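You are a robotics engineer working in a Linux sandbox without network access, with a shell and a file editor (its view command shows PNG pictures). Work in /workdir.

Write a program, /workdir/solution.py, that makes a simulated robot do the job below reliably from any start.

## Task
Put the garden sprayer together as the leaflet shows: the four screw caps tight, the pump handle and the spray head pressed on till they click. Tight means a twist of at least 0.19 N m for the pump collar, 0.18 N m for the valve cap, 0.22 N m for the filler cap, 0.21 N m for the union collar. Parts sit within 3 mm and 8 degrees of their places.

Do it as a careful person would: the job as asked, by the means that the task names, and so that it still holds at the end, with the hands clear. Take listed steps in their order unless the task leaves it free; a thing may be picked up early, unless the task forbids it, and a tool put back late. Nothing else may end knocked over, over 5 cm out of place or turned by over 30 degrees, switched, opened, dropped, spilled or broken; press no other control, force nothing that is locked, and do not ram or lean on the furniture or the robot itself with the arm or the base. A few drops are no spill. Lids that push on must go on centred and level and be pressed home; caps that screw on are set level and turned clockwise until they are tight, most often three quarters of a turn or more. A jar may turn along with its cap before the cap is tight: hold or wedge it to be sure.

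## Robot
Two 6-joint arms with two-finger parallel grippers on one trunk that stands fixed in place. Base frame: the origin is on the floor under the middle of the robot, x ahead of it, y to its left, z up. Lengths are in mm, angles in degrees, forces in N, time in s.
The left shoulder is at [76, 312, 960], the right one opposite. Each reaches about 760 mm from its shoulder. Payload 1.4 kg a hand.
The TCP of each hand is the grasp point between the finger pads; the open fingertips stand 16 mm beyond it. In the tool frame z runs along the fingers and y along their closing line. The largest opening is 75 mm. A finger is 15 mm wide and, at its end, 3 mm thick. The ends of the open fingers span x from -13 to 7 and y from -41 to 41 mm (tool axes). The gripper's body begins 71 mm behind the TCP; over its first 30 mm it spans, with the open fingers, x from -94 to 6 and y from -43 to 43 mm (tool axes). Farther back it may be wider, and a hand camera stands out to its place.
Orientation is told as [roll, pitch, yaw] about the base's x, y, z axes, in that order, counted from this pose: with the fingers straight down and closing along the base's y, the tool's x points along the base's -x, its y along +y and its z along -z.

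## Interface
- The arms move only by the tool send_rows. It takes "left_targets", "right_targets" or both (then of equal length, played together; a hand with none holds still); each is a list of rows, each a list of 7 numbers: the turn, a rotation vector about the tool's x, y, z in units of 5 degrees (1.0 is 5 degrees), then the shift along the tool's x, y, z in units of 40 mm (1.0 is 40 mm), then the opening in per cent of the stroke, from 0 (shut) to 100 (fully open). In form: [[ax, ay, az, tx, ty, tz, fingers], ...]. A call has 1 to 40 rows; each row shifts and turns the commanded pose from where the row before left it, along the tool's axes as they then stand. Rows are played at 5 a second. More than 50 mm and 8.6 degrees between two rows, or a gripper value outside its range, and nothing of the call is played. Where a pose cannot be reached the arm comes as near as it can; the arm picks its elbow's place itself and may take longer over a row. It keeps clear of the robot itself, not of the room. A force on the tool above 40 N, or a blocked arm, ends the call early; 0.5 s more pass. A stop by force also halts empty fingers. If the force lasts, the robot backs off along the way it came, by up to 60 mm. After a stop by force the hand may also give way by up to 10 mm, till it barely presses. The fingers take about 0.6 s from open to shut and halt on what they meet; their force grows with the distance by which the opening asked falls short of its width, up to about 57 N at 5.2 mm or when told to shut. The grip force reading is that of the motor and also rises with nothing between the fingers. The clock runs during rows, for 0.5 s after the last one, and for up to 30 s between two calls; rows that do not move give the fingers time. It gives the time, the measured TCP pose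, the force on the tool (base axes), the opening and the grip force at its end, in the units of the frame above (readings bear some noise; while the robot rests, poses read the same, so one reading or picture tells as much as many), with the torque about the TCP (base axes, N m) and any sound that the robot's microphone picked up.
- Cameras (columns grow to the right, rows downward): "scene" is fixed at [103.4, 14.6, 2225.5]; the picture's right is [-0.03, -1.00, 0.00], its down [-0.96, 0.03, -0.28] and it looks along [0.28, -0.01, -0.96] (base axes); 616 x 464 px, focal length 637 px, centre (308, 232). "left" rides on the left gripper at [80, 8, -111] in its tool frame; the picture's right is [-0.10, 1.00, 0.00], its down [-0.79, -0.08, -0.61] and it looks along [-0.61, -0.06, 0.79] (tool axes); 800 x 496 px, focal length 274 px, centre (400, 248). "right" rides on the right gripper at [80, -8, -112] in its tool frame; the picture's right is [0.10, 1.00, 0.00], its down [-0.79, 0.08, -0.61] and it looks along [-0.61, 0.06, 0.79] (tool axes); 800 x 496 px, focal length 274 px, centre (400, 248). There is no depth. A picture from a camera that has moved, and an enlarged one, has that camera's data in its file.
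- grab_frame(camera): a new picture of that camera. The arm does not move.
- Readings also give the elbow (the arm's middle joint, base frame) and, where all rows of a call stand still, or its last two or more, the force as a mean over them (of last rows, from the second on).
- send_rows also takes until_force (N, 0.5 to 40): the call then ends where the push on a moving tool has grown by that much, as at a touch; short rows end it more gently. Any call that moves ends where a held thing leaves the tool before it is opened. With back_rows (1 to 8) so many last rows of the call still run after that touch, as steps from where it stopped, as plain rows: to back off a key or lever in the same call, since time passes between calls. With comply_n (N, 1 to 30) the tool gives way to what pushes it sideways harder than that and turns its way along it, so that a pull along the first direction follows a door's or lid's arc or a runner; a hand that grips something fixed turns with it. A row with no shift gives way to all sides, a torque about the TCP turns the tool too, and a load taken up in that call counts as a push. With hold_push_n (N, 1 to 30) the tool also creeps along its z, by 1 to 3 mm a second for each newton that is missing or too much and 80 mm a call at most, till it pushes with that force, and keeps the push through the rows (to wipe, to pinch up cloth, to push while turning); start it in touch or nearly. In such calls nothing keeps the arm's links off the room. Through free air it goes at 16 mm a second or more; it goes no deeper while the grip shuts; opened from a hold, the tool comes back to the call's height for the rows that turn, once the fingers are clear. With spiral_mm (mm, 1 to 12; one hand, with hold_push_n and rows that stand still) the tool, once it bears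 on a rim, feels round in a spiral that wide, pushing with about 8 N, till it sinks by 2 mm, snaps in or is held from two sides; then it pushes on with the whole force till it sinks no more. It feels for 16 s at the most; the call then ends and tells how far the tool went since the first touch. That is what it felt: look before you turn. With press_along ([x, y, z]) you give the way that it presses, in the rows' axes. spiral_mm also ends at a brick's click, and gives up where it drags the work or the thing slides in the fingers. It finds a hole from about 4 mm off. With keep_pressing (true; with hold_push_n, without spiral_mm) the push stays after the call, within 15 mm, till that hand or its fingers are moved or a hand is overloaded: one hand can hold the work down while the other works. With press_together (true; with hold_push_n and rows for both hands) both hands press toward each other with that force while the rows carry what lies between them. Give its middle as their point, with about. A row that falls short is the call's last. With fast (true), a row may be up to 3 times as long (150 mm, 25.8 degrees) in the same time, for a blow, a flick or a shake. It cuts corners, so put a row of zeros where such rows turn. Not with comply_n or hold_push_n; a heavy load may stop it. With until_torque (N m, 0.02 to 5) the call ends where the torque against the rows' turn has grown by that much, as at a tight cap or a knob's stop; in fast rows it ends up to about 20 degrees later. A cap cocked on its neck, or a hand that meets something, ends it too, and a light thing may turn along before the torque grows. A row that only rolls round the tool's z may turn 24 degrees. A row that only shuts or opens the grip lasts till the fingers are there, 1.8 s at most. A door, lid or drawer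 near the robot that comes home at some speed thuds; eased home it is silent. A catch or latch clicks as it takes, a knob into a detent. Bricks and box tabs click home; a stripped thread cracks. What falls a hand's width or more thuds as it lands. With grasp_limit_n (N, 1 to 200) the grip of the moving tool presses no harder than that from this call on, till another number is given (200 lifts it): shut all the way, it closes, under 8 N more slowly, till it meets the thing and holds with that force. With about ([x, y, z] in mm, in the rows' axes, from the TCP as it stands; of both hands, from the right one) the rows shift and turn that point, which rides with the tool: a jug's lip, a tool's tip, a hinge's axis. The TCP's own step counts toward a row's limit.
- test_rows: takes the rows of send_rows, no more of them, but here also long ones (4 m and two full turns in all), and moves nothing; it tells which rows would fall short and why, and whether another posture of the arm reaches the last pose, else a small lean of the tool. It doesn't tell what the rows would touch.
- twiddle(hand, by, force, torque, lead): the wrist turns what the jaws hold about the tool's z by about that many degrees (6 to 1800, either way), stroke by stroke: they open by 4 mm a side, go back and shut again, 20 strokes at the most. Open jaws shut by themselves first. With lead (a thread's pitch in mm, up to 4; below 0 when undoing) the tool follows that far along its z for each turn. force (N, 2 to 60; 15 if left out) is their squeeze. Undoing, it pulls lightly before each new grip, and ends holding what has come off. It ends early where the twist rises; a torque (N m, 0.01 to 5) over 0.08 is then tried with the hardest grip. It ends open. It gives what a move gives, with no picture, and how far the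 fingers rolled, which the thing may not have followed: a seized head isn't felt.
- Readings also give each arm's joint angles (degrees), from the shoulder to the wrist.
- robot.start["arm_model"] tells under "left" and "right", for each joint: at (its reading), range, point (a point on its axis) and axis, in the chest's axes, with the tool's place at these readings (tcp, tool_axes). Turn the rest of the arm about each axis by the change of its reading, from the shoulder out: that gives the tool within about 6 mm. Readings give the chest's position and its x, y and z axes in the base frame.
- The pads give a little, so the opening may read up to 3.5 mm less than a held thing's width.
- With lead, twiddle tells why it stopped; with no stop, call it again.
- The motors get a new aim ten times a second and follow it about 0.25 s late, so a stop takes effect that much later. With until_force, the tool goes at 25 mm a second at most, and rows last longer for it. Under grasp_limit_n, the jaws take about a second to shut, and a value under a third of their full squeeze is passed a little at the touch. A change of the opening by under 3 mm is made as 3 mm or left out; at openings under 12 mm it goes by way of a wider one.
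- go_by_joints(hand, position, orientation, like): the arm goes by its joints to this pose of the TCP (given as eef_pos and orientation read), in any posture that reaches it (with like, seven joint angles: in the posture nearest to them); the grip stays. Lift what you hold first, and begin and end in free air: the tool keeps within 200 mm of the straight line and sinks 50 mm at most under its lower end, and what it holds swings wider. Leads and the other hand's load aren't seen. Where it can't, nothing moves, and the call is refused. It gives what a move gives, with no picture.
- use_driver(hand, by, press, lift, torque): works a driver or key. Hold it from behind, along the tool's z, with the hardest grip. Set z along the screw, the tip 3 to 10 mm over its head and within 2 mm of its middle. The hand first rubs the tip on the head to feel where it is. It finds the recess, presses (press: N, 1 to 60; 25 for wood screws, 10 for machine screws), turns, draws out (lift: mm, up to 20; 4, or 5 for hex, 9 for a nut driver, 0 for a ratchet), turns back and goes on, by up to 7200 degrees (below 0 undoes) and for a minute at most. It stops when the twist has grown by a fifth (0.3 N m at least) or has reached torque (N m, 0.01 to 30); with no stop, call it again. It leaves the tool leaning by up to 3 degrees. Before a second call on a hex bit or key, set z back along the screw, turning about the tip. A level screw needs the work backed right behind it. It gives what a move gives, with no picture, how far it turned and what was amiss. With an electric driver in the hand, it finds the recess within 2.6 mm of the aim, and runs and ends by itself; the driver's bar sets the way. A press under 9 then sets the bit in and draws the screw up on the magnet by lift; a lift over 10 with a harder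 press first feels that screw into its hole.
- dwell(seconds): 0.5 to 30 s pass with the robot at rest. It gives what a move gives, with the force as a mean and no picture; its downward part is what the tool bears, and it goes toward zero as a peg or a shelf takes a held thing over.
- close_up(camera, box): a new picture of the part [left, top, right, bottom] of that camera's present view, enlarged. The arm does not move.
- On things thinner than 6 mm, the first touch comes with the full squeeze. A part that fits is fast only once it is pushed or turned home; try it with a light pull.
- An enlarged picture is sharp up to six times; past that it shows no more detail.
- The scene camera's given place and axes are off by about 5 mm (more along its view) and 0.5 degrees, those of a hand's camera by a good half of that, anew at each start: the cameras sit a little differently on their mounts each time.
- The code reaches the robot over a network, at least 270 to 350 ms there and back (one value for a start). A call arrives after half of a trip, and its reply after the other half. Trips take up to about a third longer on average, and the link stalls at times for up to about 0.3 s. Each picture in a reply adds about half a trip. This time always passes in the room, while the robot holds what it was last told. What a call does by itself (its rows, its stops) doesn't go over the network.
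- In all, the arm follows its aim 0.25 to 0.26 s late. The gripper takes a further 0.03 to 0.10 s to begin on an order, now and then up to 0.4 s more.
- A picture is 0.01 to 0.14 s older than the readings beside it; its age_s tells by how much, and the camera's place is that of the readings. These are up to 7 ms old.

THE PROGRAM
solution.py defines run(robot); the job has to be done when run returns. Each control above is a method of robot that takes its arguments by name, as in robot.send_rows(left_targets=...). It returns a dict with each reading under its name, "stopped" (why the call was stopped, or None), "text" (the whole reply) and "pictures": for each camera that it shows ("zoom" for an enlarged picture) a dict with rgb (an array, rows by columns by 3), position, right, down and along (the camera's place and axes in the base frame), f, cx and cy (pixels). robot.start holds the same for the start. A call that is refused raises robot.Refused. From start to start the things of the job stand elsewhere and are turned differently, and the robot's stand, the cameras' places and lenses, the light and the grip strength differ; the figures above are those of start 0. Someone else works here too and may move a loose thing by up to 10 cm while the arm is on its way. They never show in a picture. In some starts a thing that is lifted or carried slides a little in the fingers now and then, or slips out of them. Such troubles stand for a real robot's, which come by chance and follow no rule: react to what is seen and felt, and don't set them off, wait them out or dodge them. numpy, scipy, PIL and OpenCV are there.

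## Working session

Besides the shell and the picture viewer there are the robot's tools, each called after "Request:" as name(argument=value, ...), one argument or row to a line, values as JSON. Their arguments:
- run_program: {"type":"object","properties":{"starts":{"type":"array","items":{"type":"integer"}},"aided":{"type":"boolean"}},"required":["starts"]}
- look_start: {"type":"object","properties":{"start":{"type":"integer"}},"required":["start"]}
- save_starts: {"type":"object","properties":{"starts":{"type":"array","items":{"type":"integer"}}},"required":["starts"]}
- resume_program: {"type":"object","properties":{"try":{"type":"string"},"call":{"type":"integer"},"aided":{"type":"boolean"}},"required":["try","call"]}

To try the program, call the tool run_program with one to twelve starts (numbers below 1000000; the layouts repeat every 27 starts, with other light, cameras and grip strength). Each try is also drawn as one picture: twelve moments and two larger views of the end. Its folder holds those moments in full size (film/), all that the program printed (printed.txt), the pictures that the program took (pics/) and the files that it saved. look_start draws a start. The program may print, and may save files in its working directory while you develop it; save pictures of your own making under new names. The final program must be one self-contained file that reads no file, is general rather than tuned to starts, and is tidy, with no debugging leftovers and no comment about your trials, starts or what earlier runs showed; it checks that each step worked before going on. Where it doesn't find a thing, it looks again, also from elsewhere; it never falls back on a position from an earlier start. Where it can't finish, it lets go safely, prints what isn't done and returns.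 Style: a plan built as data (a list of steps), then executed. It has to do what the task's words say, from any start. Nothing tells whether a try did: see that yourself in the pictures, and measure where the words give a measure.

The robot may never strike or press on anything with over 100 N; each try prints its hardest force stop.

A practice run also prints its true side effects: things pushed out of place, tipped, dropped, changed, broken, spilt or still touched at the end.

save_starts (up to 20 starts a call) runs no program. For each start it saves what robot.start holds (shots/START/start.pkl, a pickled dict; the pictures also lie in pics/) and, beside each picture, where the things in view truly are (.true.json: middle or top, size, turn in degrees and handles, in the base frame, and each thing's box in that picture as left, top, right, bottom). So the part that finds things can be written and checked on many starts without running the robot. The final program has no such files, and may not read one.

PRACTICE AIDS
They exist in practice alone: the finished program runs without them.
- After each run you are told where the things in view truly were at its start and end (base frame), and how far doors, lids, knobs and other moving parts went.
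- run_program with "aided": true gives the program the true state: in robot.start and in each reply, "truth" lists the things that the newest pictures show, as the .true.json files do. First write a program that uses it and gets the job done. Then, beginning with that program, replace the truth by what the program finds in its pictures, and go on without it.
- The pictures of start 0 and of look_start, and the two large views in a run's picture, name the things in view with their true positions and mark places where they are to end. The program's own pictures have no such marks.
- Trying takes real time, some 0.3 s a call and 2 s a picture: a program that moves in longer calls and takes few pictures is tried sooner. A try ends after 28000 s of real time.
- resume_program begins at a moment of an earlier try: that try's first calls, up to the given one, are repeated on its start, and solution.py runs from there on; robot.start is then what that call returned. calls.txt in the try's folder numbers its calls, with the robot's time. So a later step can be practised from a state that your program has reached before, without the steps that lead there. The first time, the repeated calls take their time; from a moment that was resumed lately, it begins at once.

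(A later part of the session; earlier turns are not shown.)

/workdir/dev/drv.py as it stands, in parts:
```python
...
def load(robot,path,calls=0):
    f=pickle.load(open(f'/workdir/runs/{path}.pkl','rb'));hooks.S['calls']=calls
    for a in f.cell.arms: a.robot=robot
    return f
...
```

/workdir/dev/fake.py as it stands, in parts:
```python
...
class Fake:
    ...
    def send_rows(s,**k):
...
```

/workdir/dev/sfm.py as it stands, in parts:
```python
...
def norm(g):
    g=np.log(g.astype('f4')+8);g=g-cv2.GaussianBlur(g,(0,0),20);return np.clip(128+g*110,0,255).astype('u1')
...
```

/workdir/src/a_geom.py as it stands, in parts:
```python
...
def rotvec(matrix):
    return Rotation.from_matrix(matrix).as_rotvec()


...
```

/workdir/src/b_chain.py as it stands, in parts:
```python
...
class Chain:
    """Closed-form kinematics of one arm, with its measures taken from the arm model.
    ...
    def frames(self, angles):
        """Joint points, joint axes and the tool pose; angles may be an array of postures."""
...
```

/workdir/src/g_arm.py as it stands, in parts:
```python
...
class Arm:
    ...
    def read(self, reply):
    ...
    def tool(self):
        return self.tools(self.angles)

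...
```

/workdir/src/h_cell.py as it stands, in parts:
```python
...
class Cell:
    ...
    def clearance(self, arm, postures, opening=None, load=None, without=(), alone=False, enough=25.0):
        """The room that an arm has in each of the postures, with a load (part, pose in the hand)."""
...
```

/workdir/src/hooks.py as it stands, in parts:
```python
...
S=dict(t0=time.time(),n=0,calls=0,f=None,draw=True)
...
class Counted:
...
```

```bash
cd /workdir; cat > dev/lg.sh <<'E'
#!/bin/bash
# lg.sh RUN [from-pattern]
f=$(ls -d /workdir/runs/$1*/log.txt | head -1)
grep -v "travel.*None$\|calibrate\|fingers (" $f | sed -E 's/([0-9]\.[0-9]{2})[0-9]+/\1/g; s/^\[ *[0-9]+ +[0-9]+ (c[0-9]+)\]/\1/; s/ +/ /g; s/\[ /[/g' | awk '/ pic [0-9]+ *$/{p=$3;next}{print $0 (p?" #" p:"");p=""}' | sed -n "/${2:-.}/,\$p" | cut -c1-${3:-200}
E
chmod +x dev/lg.sh; dev/lg.sh 011 "SAVED cal"
```

```text
c22 SAVED cal
c22 sieve right (28, 41.0, 8, 9.0) 0.51 0.51 [0.45 33.94 89. 31.13 -1.65 1.23] [34.89 40.41 63.8 49.92 0.97 -3.68]
c25 look sieve (0.93, 211) [-0.89 -0.34 0.81] nudge (1.21, 0.28) #9
c27 look sieve (0.96, 178) [0.31 0.27 -0.2 ] nudge (1.34, 0.38) #10
c28 at grasp [-0.1 -0.09 -0.63 0.04 -0.03 -0.23]
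c29 gripped 32.8 of 34.2
c34 sight (0.84, 270) None off [-1.12 2.5 864.34] lean [-0.4 -0.4] F [-3.6 -2.3 -0.7] hand [17.52 0.17 44.58] #11
c37 sight (0.92, 252) None off [2.57 -2.43 855.31] lean [0.66 0.63] F [1.6 1.3 0.5] hand [17.55 0.08 44.61] #12
c40 sight (0.92, 253) None off [1.63 -1.9 855.16] lean [0.44 0.36] F [0.1 0.7 -0.2] hand [17.56 0.06 44.62] #13
c43 sight (0.92, 253) None off [-0.15 -0.06 854.93] lean [-0.01 -0.08] F [3. 2.3 -0.1] hand [17.56 0.07 44.61] #14
c43 gate 853 0
c46 sight (0.91, 238) None off [0.77 0.82 850.97] lean [-0.05 0.08] F [0.2 -0.4 0.7] hand [17.61 0.07 44.53] #15
c49 sight (0.91, 251) None off [0.16 0.34 857.47] lean [-0.04 0.21] F [-1.1 -0.8 -1.2] hand [17.58 0.04 44.59] #16
c49 gate 853 1
c52 sight (0.87, 231) None off [0.47 0.6 849.87] lean [-0.22 0.1 ] F [-0.6 0.2 2.5] hand [17.56 0.18 44.6 ] #17
c53 down None [-29.15 76.64 821.03] [-3.6 -1.9 1.1]
c54 probe 820.8 short [0.89 0.15 1.74] F [-0.3 -0.1 5.3]
c55 probe 820.35 short [1.08 0.28 3.28] F [-1.6 -1.2 8. ]
c56 probe 820.02 short [0.98 0.7 4.95] F [-0.8 -0.7 10.8]
c58 sight (0.94, 122) None off [1.15 0.82 821.06] lean [-0.47 1.22] F [-0.8 -0.7 10.8] hand [17.11 -0.05 44.93] #18
c63 LEFT (0.98, 193) [0.45 0.6 818.92] [-0. -0. 1.] #19
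c63 SAVED sieve
c63 seal left (35, 14.0, 8, 6.5) 0.55 0.52 [-24.43 20.2 122.9 3.25 -1.52 1.98] [-41.22 52.91 41.94 51.36 2.29 -3.63]
c67 look seal (0.84, 169) [0.11 -0.08 0.07] nudge (2.02, 0.25) #20
c69 look seal (0.95, 123) [-0.2 0.13 -0.1 ] nudge (3.00, 0.25) #21
c71 at grasp [-0.12 0.26 -0.16 -0.17 0.08 0.23]
c72 gripped 38.1 of 40.6
c77 sight (0.15, 198) None off [1.62 -1.26 866.21] lean [-2.26 -5.46] F [1.8 -1.3 -0.1] hand [8.56 -1.01 20.92] #22
c80 sight (0.36, 171) None off [-0.03 0.11 854.21] lean [-2.31 -2.6 ] F [3.3 -3.6 -0.1] hand [8.51 -1.03 20.82] #23
c83 sight (0.37, 204) None off [1.43 -1.08 856.13] lean [2.09 3.62] F [3.9 -3.5 -0.8] hand [8. -1. 23.35] #24
c86 sight (0.21, 199) None off [-0.48 -0.91 861.99] lean [0.62 -1.45] F [-3.5 3.5 -0.5] hand [6.16 -1.24 22.58] #25
c89 sight (0.35, 206) None off [0.15 -0.34 855.08] lean [0.42 -0.99] F [2.1 -1.9 0.7] hand [8.04 -1.65 23.82] #26
c92 sight (0.33, 184) None off [0.81 0.12 854.65] lean [-0.92 -1.04] F [4.1 -2.9 -0.3] hand [7.73 -2.05 24.28] #27
c92 gate 855 0
c95 sight (0.25, 126) None off [1.04 -0.22 852. ] lean [0.85 1.89] F [2.7 -3.4 -0.9] hand [5.92 -1.54 24.74] #28
c96 down None [0.52 -0.89 855.16] [-3.4 3. -0.8]
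c100 LEFT (0.34, 216) [-0.95 0.38 853.89] [0.08 -0.05 1. ] #29
c100 SAVED seal
c100 pin left (35, 36.0, 8, 19.5) 0.51 0.52 [-39.06 27.76 103.3 14.72 0.83 -1.7 ] [-31.85 49.56 46.97 49.53 -3.32 4.21]
c104 look pin (0.98, 122) [-0.07 -0.51 0.12] nudge (0.55, 0.21) #30
c106 look pin (0.97, 97) [-0.73 0.74 0.17] nudge (2.01, 0.15) #31
c108 at grasp [-0.14 -0.47 -0.42 -0.04 0.14 -0.16]
c109 gripped 5.0 of 6
c114 sight (0.55, 131) None off [0.79 -0.48 866.95] lean [0.37 1.33] F [4.4 -2.6 0.3] hand [19.82 -0.06 36.7 ] #32
c117 sight (0.83, 122) None off [0.8 -1.14 859.67] lean [-0.48 -1.1 ] F [-4.7 3.4 -1.8] hand [18.93 -0.09 37.82] #33
c120 sight (0.91, 123) None off [0.1 0.38 855.62] lean [-0.38 -1.26] F [5. -2.9 0.7] hand [19.06 -0.17 37.32] #34
c123 sight (0.85, 126) None off [-0.38 0.79 856.69] lean [0.28 -0.44] F [4.3 -3.7 -0.2] hand [19.04 -0.22 37.39] #35
c126 sight (0.80, 121) None off [0.99 -0.37 857.95] lean [0.8 0.31] F [1.4 1. -1.4] hand [18.9 -0.26 37.49] #36
c129 sight (0.85, 129) None off [-1.18 0.86 858.72] lean [-0.62 0.12] F [-4.7 3.1 -0.1] hand [19.01 -0.21 37.54] #37
c129 gate 855 0
c132 sight (0.85, 111) None off [-0.03 -0.94 853.3 ] lean [-0.66 0.75] F [0. 0.5 1.9] hand [19.32 -0.13 37.76] #38
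c135 sight (0.88, 122) None off [-0.58 -0.81 857.15] lean [0.41 -0.15] F [-0.9 0.3 -0.2] hand [19.03 -0.18 37.51] #39
c138 sight (0.86, 122) None off [0.25 0.21 859.28] lean [0.11 -0.3 ] F [-3.8 3.3 -0.8] hand [19.03 -0.21 37.57] #40
c138 gate 855 1
c141 sight (0.90, 86) None off [0.75 -0.41 850.29] lean [0.24 0.6 ] F [3.9 -1.8 0. ] hand [19.22 -0.2 37.9 ] #41
c142 down None [42.97 75.26 839.44] [0.9 -0.6 7.9]
c143 probe 839.61 short [0.47 -0.1 2.11] F [-4.4 2.8 0.8]
c144 probe 839.18 short [0.73 -0.25 3.7 ] F [-5. 3.5 2.8]
c146 sight (0.95, 43) None off [0.87 -0.71 839.76] lean [0.14 0.41] F [-5. 3.5 2.8] hand [19.47 -0.23 37.97] #42
c151 LEFT (0.93, 108) [0.71 -0.76 840.24] [0. 0.01 1. ] #43
c151 SAVED pin
c151 dip tube right (28, 92.0, 8, 12.5) 0.52 0.51 [2.86 40.92 64.3 49.03 1.97 -5.29] [17.51 31.93 77.7 44.47 -0.22 -1.18]
c155 look dip tube (0.85, 128) [-0.43 -0.23 0.31] nudge (1.08, 0.19) #44
c157 look dip tube (0.89, 87) [-0.14 0.01 0.16] nudge (1.58, 0.20) #45
c158 at grasp [0.52 0.21 0.58 0.15 -0.12 0.12]
c159 gripped 21.0 of 22
c164 sight (0.81, 199) None off [2.17 -0.61 866.96] lean [0.6 0.86] F [3.7 0.2 0.3] hand [41.76 -0.79 89.22] #46
c167 sight (0.82, 212) None off [-0.68 -0.14 857.93] lean [-0.04 -0.21] F [-1.7 -0.5 0. ] hand [41.81 -0.82 89.18] #47
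c170 sight (0.82, 214) None off [0.82 0.35 857.51] lean [-0.12 0.03] F [2.5 0.9 0.1] hand [41.8 -0.81 89.18] #48
c173 sight (0.81, 216) None off [-0.8 -0.32 856.78] lean [0.11 -0.04] F [3.4 0.3 -0.1] hand [41.82 -0.82 89.24] #49
c176 sight (0.83, 210) None off [0.78 0.24 858.4 ] lean [-0.02 0.23] F [0.5 0.1 0. ] hand [41.79 -0.77 89.3 ] #50
c179 sight (0.84, 213) None off [0.64 0. 858.23] lean [-0.02 0.15] F [0.3 0.2 0.3] hand [41.81 -0.74 89.29] #51
c179 gate 855 0
c182 sight (0.84, 210) None off [0.62 -0.07 851.77] lean [0.08 0.13] F [0.8 0.3 2.4] hand [41.92 -0.83 89.25] #52
c183 down None [-0.56 -75.09 771.5 ] [-0.8 0.1 9.9]
c187 LEFT (0.84, 131) [0.23 -0.3 769.52] [0. 0.01 1. ] #53
c187 SAVED dip
c187 spring left (35, 19.7, 8, 8.5) 0.54 0.68 [-7.04 33.61 98.67 14.14 -5.74 8.28] [-31.82 49.9 48.05 48.1 -2.97 4.37]
c191 look spring (0.83, 126) [-0.04 -0.65 -0.09] nudge (2.54, 0.52) #54
c193 look spring (0.79, 100) [1.23 -0.45 -0.14] nudge (4.88, 0.49) #55
c194 at grasp [0.46 0.09 -0.28 -0.25 -0.06 -0.09]
c195 gripped 11.2 of 12.4
c200 sight (0.49, 59) (0.94, 97) off [3.51 0.13 904.08] lean [1.42 1.83] F [-4.1 2.7 -1. ] hand [9.61 0.55 23.32] #56
c203 sight (0.56, 65) (0.93, 97) off [-1.74 -1.08 891.63] lean [2.21 0.52] F [-0.2 0.2 0.8] hand [7.93 -0.18 23.69] #57
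c206 sight (0.60, 69) (0.93, 92) off [-1.09 1. 890.03] lean [0.24 -0.58] F [-4.3 2.7 -1.8] hand [7.7 -0.33 23.82] #58
c209 sight (0.56, 62) (0.91, 104) off [0.99 -1.36 894.04] lean [0.35 -0.54] F [-3.9 3. -2. ] hand [7.85 -0.27 23.72] #59
c212 sight (0.61, 68) (0.91, 87) off [-0.95 0.24 885.72] lean [0.61 0.26] F [5.7 -3.6 0.1] hand [7.84 -0.33 23.29] #60
c215 sight (0.54, 68) (0.94, 103) off [-1.48 1.1 891.98] lean [1.79 1.89] F [-4.9 4.2 -0.7] hand [8.04 -0.32 23.54] #61
c215 gate 888.24 0
c218 sight (0.59, 64) (0.93, 100) off [2.4 -1.93 887.93] lean [1.05 0.79] F [-4.1 3.5 1.3] hand [7.88 -0.35 23.69] #62
c221 sight (0.55, 74) (0.95, 90) off [-1.79 0.02 888.86] lean [0.1 0.04] F [1.8 0.2 0. ] hand [7.65 -0.4 23.88] #63
```

```bash
cd /workdir; cat > solution.py <<'E'
import sys; sys.path.insert(0,'/workdir/dev')
from drv import *
def run(robot):
    robot=hooks.Counted(robot)
    f=load(robot,'011_start1/state_cal',22);c=f.cell;rng=np.random.default_rng(0);out=[]
    def go(qs,n,rest):
        rows={}
        for a,q in zip(c.arms,qs):
            T=a.chain.tool(np.vstack([np.linspace(a.aim,q,n+1)]+[q[None]]*rest));S=np.linalg.inv(T[:-1])@T[1:]
            rows[a.side+'_targets']=np.column_stack([np.degrees(rotvec(S[:,:3,:3]))/5,S[:,:3,3]/40,np.full(len(S),100)]).round(7).tolist();a.aim=q
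        r=robot.send_rows(**rows)
        for a in c.arms: a.read(r)
        return [(a.aim.copy(),a.motors.copy(),a.force,a.moment) for a in c.arms]
    for qa,qb in(([10,50,45,50,0,0],[-8,35,70,45,20,30]),([10,25,100,20,-25,-40],[-8,58,30,45,0,0]),([10,35,70,45,0,0],[-8,50,50,25,-30,60])):
        base=[np.array(qa,float),np.array(qb,float)];print([a.chain.tool(q)[:3,3] for a,q in zip(c.arms,base)])
        go(base,24,1);L=[]
        for k in range(130):
            qs=[]
            for a,q0 in zip(c.arms,base):
                m=rng.random(6)<(.25 if k<65 else .7)
                qs.append(a.aim+m*(rng.normal(size=6)*[.4,.6,.7,1.1,1,1]-.3*(a.aim-q0)))
            L.append(go(qs,2,1))
        out.append(L)
    pickle.dump(out,open('log.pkl','wb'))
E
python - <<'E'
import sys; sys.path.insert(0,'/workdir/dev')
from drv import *
f=load(None,'011_start1/state_cal',22)
for qa,qb in(([10,50,45,50,0,0],[-8,35,70,45,20,30]),([10,25,100,20,-25,-40],[-8,58,30,45,0,0]),([10,35,70,45,0,0],[-8,50,50,25,-30,60])):
    print([(a.chain.tool(np.array(q,float))[:3,3],f.cell.clearance(a,np.array(q,float))) for a,q in zip(f.cell.arms,(qa,qb))])
E
```

```text
[(array([626.47, 400.  , 885.5 ]), array([25.])), (array([ 559.23, -291.72,  898.91]), array([25.]))]
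[(array([502.63, 280.76, 860.84]), array([25.])), (array([ 695.26, -389.19,  912.49]), array([25.]))]
[(array([549.48, 386.43, 880.74]), array([25.])), (array([ 698.74, -440.3 ,  931.77]), array([25.]))]
```

```bash
cd /workdir; sed -i 's/\[-8,35,70,45,20,30\]/[-8,32,70,45,20,30]/; s/\[10,25,100,20,-25,-40\]/[10,23,100,20,-25,-40]/' solution.py
```

```text
(no output)
```

Request:
resume_program(
  try="011_start1",
  call=22,
  aided=true,
)

```text
start 1: the program ran to its end; ended at 657 s after 393 calls; force stops 0; side effects: none; picture: runs/012_start1/film.png
truly, at the start (base frame, mm): neck seal middle [385.0, 146.0, 768.0], turned -55.0 degrees; pump barrel middle [391.0, 236.0, 808.0], turned -132.0 degrees; piston rod middle [560.0, 112.0, 832.0], turned -90.0 degrees; guide bush middle [302.0, 177.0, 770.0], turned -165.0 degrees; valve pin middle [396.0, 27.0, 786.0], turned 38.0 degrees; valve spring middle [505.0, 235.0, 772.0], turned 137.0 degrees; filler sieve middle [505.0, -301.0, 783.0], turned -11.0 degrees; dip tube middle [560.0, -273.0, 811.0], turned -90.0 degrees; brass riser middle [642.0, -378.0, 793.0], turned -169.0 degrees; pump collar middle [475.0, 182.0, 783.0], turned -90.0 degrees; pump handle middle [628.0, 178.0, 777.0], turned -149.0 degrees; valve cap middle [301.0, 27.0, 775.0], turned -166.0 degrees; filler cap middle [291.0, -227.0, 774.0], turned 26.0 degrees; union collar middle [287.0, -156.0, 778.0], turned -159.0 degrees; spray head middle [404.0, -268.0, 773.0], turned 92.0 degrees; green tube middle [382.0, -684.0, 754.0]
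truly, at the end (base frame, mm): neck seal middle [385.0, 146.0, 768.0], turned -55.0 degrees; pump barrel middle [391.0, 236.0, 808.0], turned -132.0 degrees; piston rod middle [560.0, 112.0, 832.0], turned -90.0 degrees; guide bush middle [302.0, 177.0, 770.0], turned -165.0 degrees; valve pin middle [396.0, 27.0, 786.0], turned 38.0 degrees; valve spring middle [505.0, 235.0, 772.0], turned 137.0 degrees; filler sieve middle [505.0, -301.0, 783.0], turned -11.0 degrees; dip tube middle [560.0, -273.0, 811.0], turned -90.0 degrees; brass riser middle [642.0, -378.0, 793.0], turned -169.0 degrees; pump collar middle [475.0, 182.0, 783.0], turned -90.0 degrees; pump handle middle [628.0, 178.0, 777.0], turned -149.0 degrees; valve cap middle [301.0, 27.0, 775.0], turned -166.0 degrees; filler cap middle [291.0, -227.0, 774.0], turned 26.0 degrees; union collar middle [287.0, -156.0, 778.0], turned -159.0 degrees; spray head middle [404.0, -268.0, 773.0], turned 92.0 degrees; red tea towel middle [621.0, 524.0, 782.0], its own corners [[574.0, 654.0, 751.0], [603.0, 495.0, 751.0], [669.0, 471.0, 757.0], [638.0, 590.0, 815.0]], 14% lying open
[array([626.47, 400.  , 885.5 ]), array([ 561.75, -292.08,  923.77])]
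[array([505.78, 281.31, 875.3 ]), array([ 695.26, -389.19,  912.49])]
[array([549.48, 386.43, 880.74]), array([ 698.74, -440.3 ,  931.77])]
```

```bash
cd /workdir; cat > dev/fr5.py <<'E'
import pickle,numpy as np,sys,glob
from scipy.optimize import least_squares
np.set_printoptions(precision=2,suppress=True,linewidth=220)
O=pickle.load(open(glob.glob('/workdir/runs/012*/log.pkl')[0],'rb'))
for L in O:
  for h in(0,1):
    c=np.array([l[h][0] for l in L]);r=np.array([l[h][1] for l in L]);pred=r*0;B=[];Of=[]
    for j in range(6):
        f=lambda p:np.clip(r[:-1,j],c[1:,j]-p[0]+p[1],c[1:,j]+p[0]+p[1])
        s=min((least_squares(lambda p:f(p)-r[1:,j],[b,np.mean(r[:,j]-c[:,j])]) for b in(.05,.3,.6)),key=lambda s:s.cost);pred[1:,j]=f(s.x);B.append(s.x[0]);Of.append(s.x[1])
    e=(r-pred)[1:];still=np.diff(c,axis=0)==0
    print(h,c.mean(0).round(),'band',np.array(B),'off',np.array(Of),'res',e.std(0),'dq when still',np.array([np.diff(r,axis=0)[still[:,j],j].std() for j in range(6)]))
E
python dev/fr5.py
```

```text
0 [10. 50. 45. 50. -0. -0.] band [0.04 0.31 0.11 0.62 0.51 0.54] off [-0.01 -0.38  0.82 -0.31  0.02 -0.05] res [0.05 0.13 0.33 0.22 0.11 0.08] dq when still [0.06 0.11 0.33 0.25 0.11 0.07]
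1 [-8. 32. 70. 45. 20. 30.] band [0.03 0.23 0.06 0.58 0.57 0.47] off [ 0.01  0.05  0.04 -0.11 -0.05 -0.01] res [0.05 0.09 0.2  0.18 0.11 0.08] dq when still [0.05 0.12 0.2  0.2  0.11 0.09]
0 [ 10.  23. 100.  19. -25. -40.] band [0.03 0.25 0.08 0.57 0.59 0.48] off [-0.02 -0.32  0.5   0.    0.07 -0.15] res [0.07 0.08 0.16 0.17 0.1  0.1 ] dq when still [0.07 0.07 0.17 0.19 0.12 0.07]
1 [-8. 58. 30. 46. -0.  0.] band [0.04 0.41 0.02 0.72 0.5  0.48] off [ 0.01  0.29 -0.56  0.29  0.03  0.04] res [0.06 0.18 0.52 0.27 0.12 0.09] dq when still [0.06 0.19 0.58 0.26 0.15 0.1 ]
0 [10. 35. 70. 46. -1. -0.] band [0.03 0.3  0.1  0.61 0.53 0.51] off [-0.09 -0.57  1.03 -0.26  0.03 -0.28] res [0.06 0.11 0.22 0.2  0.11 0.09] dq when still [0.07 0.1  0.23 0.24 0.1  0.1 ]
1 [ -8.  50.  50.  25. -29.  60.] band [0.05 0.33 0.06 0.91 0.47 0.5 ] off [-0.04  0.11 -0.26  0.12  0.07  0.02] res [0.05 0.09 0.28 0.23 0.11 0.11] dq when still [0.06 0.09 0.31 0.23 0.12 0.11]
```

```bash
cd /workdir; cat > dev/fr6.py <<'E'
import pickle,numpy as np,sys,glob
sys.path.insert(0,'/workdir/src')
from b_chain import *
np.set_printoptions(precision=2,suppress=True,linewidth=220)
O=pickle.load(open(glob.glob('/workdir/runs/012*/log.pkl')[0],'rb'))
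st=pickle.load(open('/workdir/shots/1/start.pkl','rb'))
CH=[Chain(st['arm_model'][h],np.array(st['chest position'],float)) for h in('left','right')]
for L in O:
  for h in(0,1):
    c=np.array([l[h][0] for l in L]);r=np.array([l[h][1] for l in L]);P=CH[h].tool(c)[:,:3,3]
    for j in(0,2):
        e=(r-c)[:,j];e=(e-e.mean())/e.std();out=[]
        for ax in range(3):
            D=1/np.linspace(1/5,1/.4,4000);a=np.abs(np.exp(2j*np.pi*P[None,:,ax]/D[:,None])@e)/len(e);out.append((round(D[a.argmax()],3),round(a.max(),2)))
        print(h,j,np.array(out).tolist())
E
python dev/fr6.py
```

```text
0 0 [[0.798, 0.24], [1.152, 0.21], [3.192, 0.21]]
0 2 [[0.645, 0.22], [0.707, 0.27], [2.037, 0.31]]
1 0 [[0.459, 0.2], [1.311, 0.24], [0.434, 0.22]]
1 2 [[0.633, 0.19], [0.44, 0.2], [0.494, 0.2]]
0 0 [[1.17, 0.23], [0.829, 0.19], [0.48, 0.19]]
0 2 [[0.611, 0.18], [0.527, 0.23], [0.724, 0.18]]
1 0 [[0.941, 0.18], [2.718, 0.22], [1.088, 0.24]]
1 2 [[0.629, 0.21], [1.613, 0.24], [0.597, 0.24]]
0 0 [[1.244, 0.18], [0.452, 0.2], [0.651, 0.21]]
0 2 [[0.739, 0.24], [0.651, 0.21], [0.495, 0.24]]
1 0 [[0.889, 0.22], [2.256, 0.19], [0.4, 0.25]]
1 2 [[0.532, 0.21], [1.265, 0.23], [0.874, 0.21]]
```

```bash
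cd /workdir; cat > dev/fr7.py <<'E'
exec(open('/workdir/dev/fr6.py').read().split('for L in O')[0])
rows=[]
for L in O:
  for h in(0,1):
    c=np.array([l[h][0] for l in L]);r=np.array([l[h][1] for l in L]);T=CH[h].tool(c)
    def wr(q):
        p=CH[h].frames(q)[0];return np.linalg.norm(p[:,3]-p[:,1],axis=1)
    rad=np.hypot(*(CH[h].frames(c)[0][:,4]-CH[h].base)[:,:2].T)
    et=np.radians(r-c)[:,0]*rad;er=wr(r)-wr(c);et-=et.mean();er-=er.mean()
    mv=np.linalg.norm(np.diff(T[:,:3,3],axis=0),axis=1);tn=np.degrees(np.linalg.norm(rotvec(T[1:,:3,:3]@np.swapaxes(T[:-1,:3,:3],1,2)),axis=1))
    rows.append(np.c_[mv,tn,et[1:],er[1:],np.diff(et),np.diff(er),np.radians(np.diff(c[:,0]))*rad[1:],np.diff(wr(c)),(np.diff(c,axis=0)!=0)])
R=np.vstack(rows)
for a,b in((-1,1e-6),(1e-6,.5),(.5,1),(1,2),(2,3),(3,5),(5,8),(8,40)):
    k=(R[:,0]>a)&(R[:,0]<=b);x=R[k];s1=x[:,8]==0;s3=x[:,10]==0
    print((a,b),k.sum(),'e',x[:,2:4].std(0),'de(still) t %.2f r %.2f'%(x[s1,4].std(),x[s3,5].std()),'frac small t %.2f r %.2f'%((abs(x[s1,4])<.15).mean(),(abs(x[s3,5])<.15).mean()),'corr w move',np.round([np.corrcoef(x[:,2],x[:,6])[0,1],np.corrcoef(x[:,3],x[:,7])[0,1]],2) if b>.1 else '')
x=R[(R[:,0]>1e-6)&(R[:,0]<1.3)];print(x[np.argsort(x[:,0])][:,:8])
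print(np.histogram(R[:,3],np.arange(-2,2.1,.25))[0],np.histogram(R[:,2],np.arange(-2,2.1,.25))[0])
E
python dev/fr7.py 2>/dev/null
```

```text
(-1, 1e-06) 65 e [0.37 0.7 ] de(still) t 0.15 r 0.18 frac small t 0.77 r 0.66 corr w move 
(1e-06, 0.5) 23 e [0.44 0.51] de(still) t 0.49 r 0.64 frac small t 0.37 r 0.43 corr w move [-0.2 -0.3]
(0.5, 1) 20 e [0.56 0.41] de(still) t 0.43 r 0.57 frac small t 0.36 r 0.41 corr w move [-0.03 -0.45]
(1, 2) 41 e [0.56 0.56] de(still) t 0.57 r 0.41 frac small t 0.18 r 0.40 corr w move [-0.67 -0.04]
(2, 3) 60 e [0.54 0.49] de(still) t 0.48 r 0.64 frac small t 0.20 r 0.18 corr w move [-0.27 -0.2 ]
(3, 5) 122 e [0.54 0.6 ] de(still) t 0.53 r 0.63 frac small t 0.13 r 0.25 corr w move [-0.25 -0.22]
(5, 8) 205 e [0.55 0.58] de(still) t 0.57 r 0.67 frac small t 0.25 r 0.19 corr w move [-0.42 -0.19]
(8, 40) 238 e [0.59 0.55] de(still) t 0.62 r 0.70 frac small t 0.23 r 0.16 corr w move [-0.42 -0.09]
[[ 0.05  0.06  0.17  0.07  0.53  0.94  0.    0.  ]
 [ 0.05  0.01 -0.64  0.26  0.08  0.18  0.    0.  ]
 [ 0.07  0.01  0.02  0.5   0.01  0.09  0.   -0.  ]
 [ 0.1   0.01  0.59  0.23 -0.46  0.14  0.08  0.  ]
 [ 0.12  0.16  0.6   0.12  0.02 -0.13  0.    0.  ]
 [ 0.18  0.04  0.7  -0.29  0.02 -0.17  0.   -0.  ]
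 [ 0.19  2.08  0.12 -0.12 -0.58  0.66  0.    0.  ]
 [ 0.24  0.08  0.4  -0.26  0.57 -0.28  0.    0.05]
 [ 0.24  0.32  0.76  1.1   0.26  1.5   0.    0.  ]
 [ 0.24  0.32 -0.14  0.48  1.28  1.    0.    0.  ]
 [ 0.26  0.03  0.63  0.81 -0.04  0.26  0.    0.  ]
 [ 0.3   0.39 -0.37  0.13  0.13 -0.14  0.    0.  ]
 [ 0.33  0.43 -0.26  0.5   0.34  1.17  0.    0.  ]
 [ 0.33  0.44  0.34 -0.58  0.16 -0.65  0.    0.  ]
 [ 0.37  0.96 -0.27 -0.35 -0.72  0.02  3.25  0.  ]
 [ 0.39  0.51 -0.51  0.61  0.78  0.27  0.    0.  ]
 [ 0.4   1.32  0.28 -0.86 -0.54 -1.55  0.    0.  ]
 [ 0.42  0.54 -0.58 -0.19 -0.62  0.31  0.    0.  ]
 [ 0.43  0.04 -0.59  0.06 -0.34  0.12  0.35  0.  ]
 [ 0.46  0.6   0.25  0.55  0.84 -0.07  0.    0.  ]
 [ 0.46  0.02 -0.16 -0.47 -0.   -0.11  0.    0.11]
 [ 0.48  0.63 -0.22  1.01 -0.43 -0.12  0.    0.  ]
 [ 0.49  0.04  0.37 -0.52  0.39 -0.06 -0.39  0.  ]
 [ 0.5   0.66  0.37  0.32  0.   -0.19  0.    0.  ]
 [ 0.55  0.07  0.24  0.65 -0.   -0.13  0.   -0.18]
 [ 0.62  0.34  0.12 -0.15 -0.19 -1.01  0.    0.  ]
 [ 0.62  0.06 -0.05 -0.17  0.26 -0.03  0.56  0.  ]
 [ 0.63  0.22  0.59 -0.45  0.12 -0.15  0.    0.  ]
 [ 0.67  0.17  0.13  0.21 -0.1  -0.02  0.    0.  ]
 [ 0.68  0.06 -0.26  0.02  0.   -0.03  0.    0.  ]
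 [ 0.68  0.13  0.61  0.49  0.43  0.05 -0.53  0.  ]
 [ 0.72  0.17 -0.81 -0.13 -0.28  0.05  0.    0.  ]
 [ 0.77  1.17 -0.78 -0.42 -0.7  -0.15  0.    0.  ]
 [ 0.79  0.09 -0.82  0.3  -0.79  0.38  0.   -0.18]
 [ 0.79  0.47 -0.51 -0.48 -0.47 -0.08  0.82  0.  ]
 [ 0.81  0.65 -0.28 -0.23  0.26 -1.09  0.    0.  ]
 [ 0.85  0.11  0.    0.5   0.23  0.61 -0.34 -0.18]
 [ 0.88  1.05 -0.15 -0.02 -0.65 -0.23 -2.12  0.  ]
 [ 0.9   0.18 -0.6  -0.14 -0.22 -0.27  0.   -0.  ]
 [ 0.91  0.12 -0.64 -0.15 -0.43 -0.24 -0.72 -0.  ]
 [ 0.92  1.2   1.31 -0.43  1.09 -1.7   0.    0.  ]
 [ 0.94  1.22  0.34  1.15  0.18  1.01  0.    0.  ]
 [ 0.96  0.32 -0.76 -0.01 -0.27  0.2   0.    0.  ]
 [ 1.02  0.24 -0.81  0.54 -0.47  0.13  0.    0.  ]
 [ 1.03  0.35 -0.3   0.16 -0.72  0.4   0.    0.  ]
 [ 1.07  0.32 -0.39  0.21 -0.38  0.21  0.28 -0.21]
 [ 1.07  0.28 -0.2   0.09 -0.22  0.11  0.    0.12]
 [ 1.07  0.14 -0.27  0.64  0.23  0.21  0.52 -0.  ]
 [ 1.12  0.25  0.51 -1.46  0.76 -0.66 -0.31 -0.  ]
 [ 1.23  0.15  0.48  0.64 -0.18 -0.    0.    0.  ]
 [ 1.25  0.11 -0.3   0.62  0.51  0.75  1.    0.  ]
 [ 1.26  1.91  0.86  1.17  0.52  0.96  0.   -0.  ]
 [ 1.26  0.41  0.78  1.19  1.19  0.04 -1.8   0.  ]
 [ 1.27  0.43  0.4   0.89  0.13 -0.27  0.    0.  ]
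 [ 1.27  0.3  -0.13  0.05  0.03  0.55  0.    0.  ]]
[  1   4  10  19  44  62 116 132 137  97  77  40  26   3   4   1] [  0   2  10  17  44  71 107 124 137 124  77  35  20   4   2   0]
```

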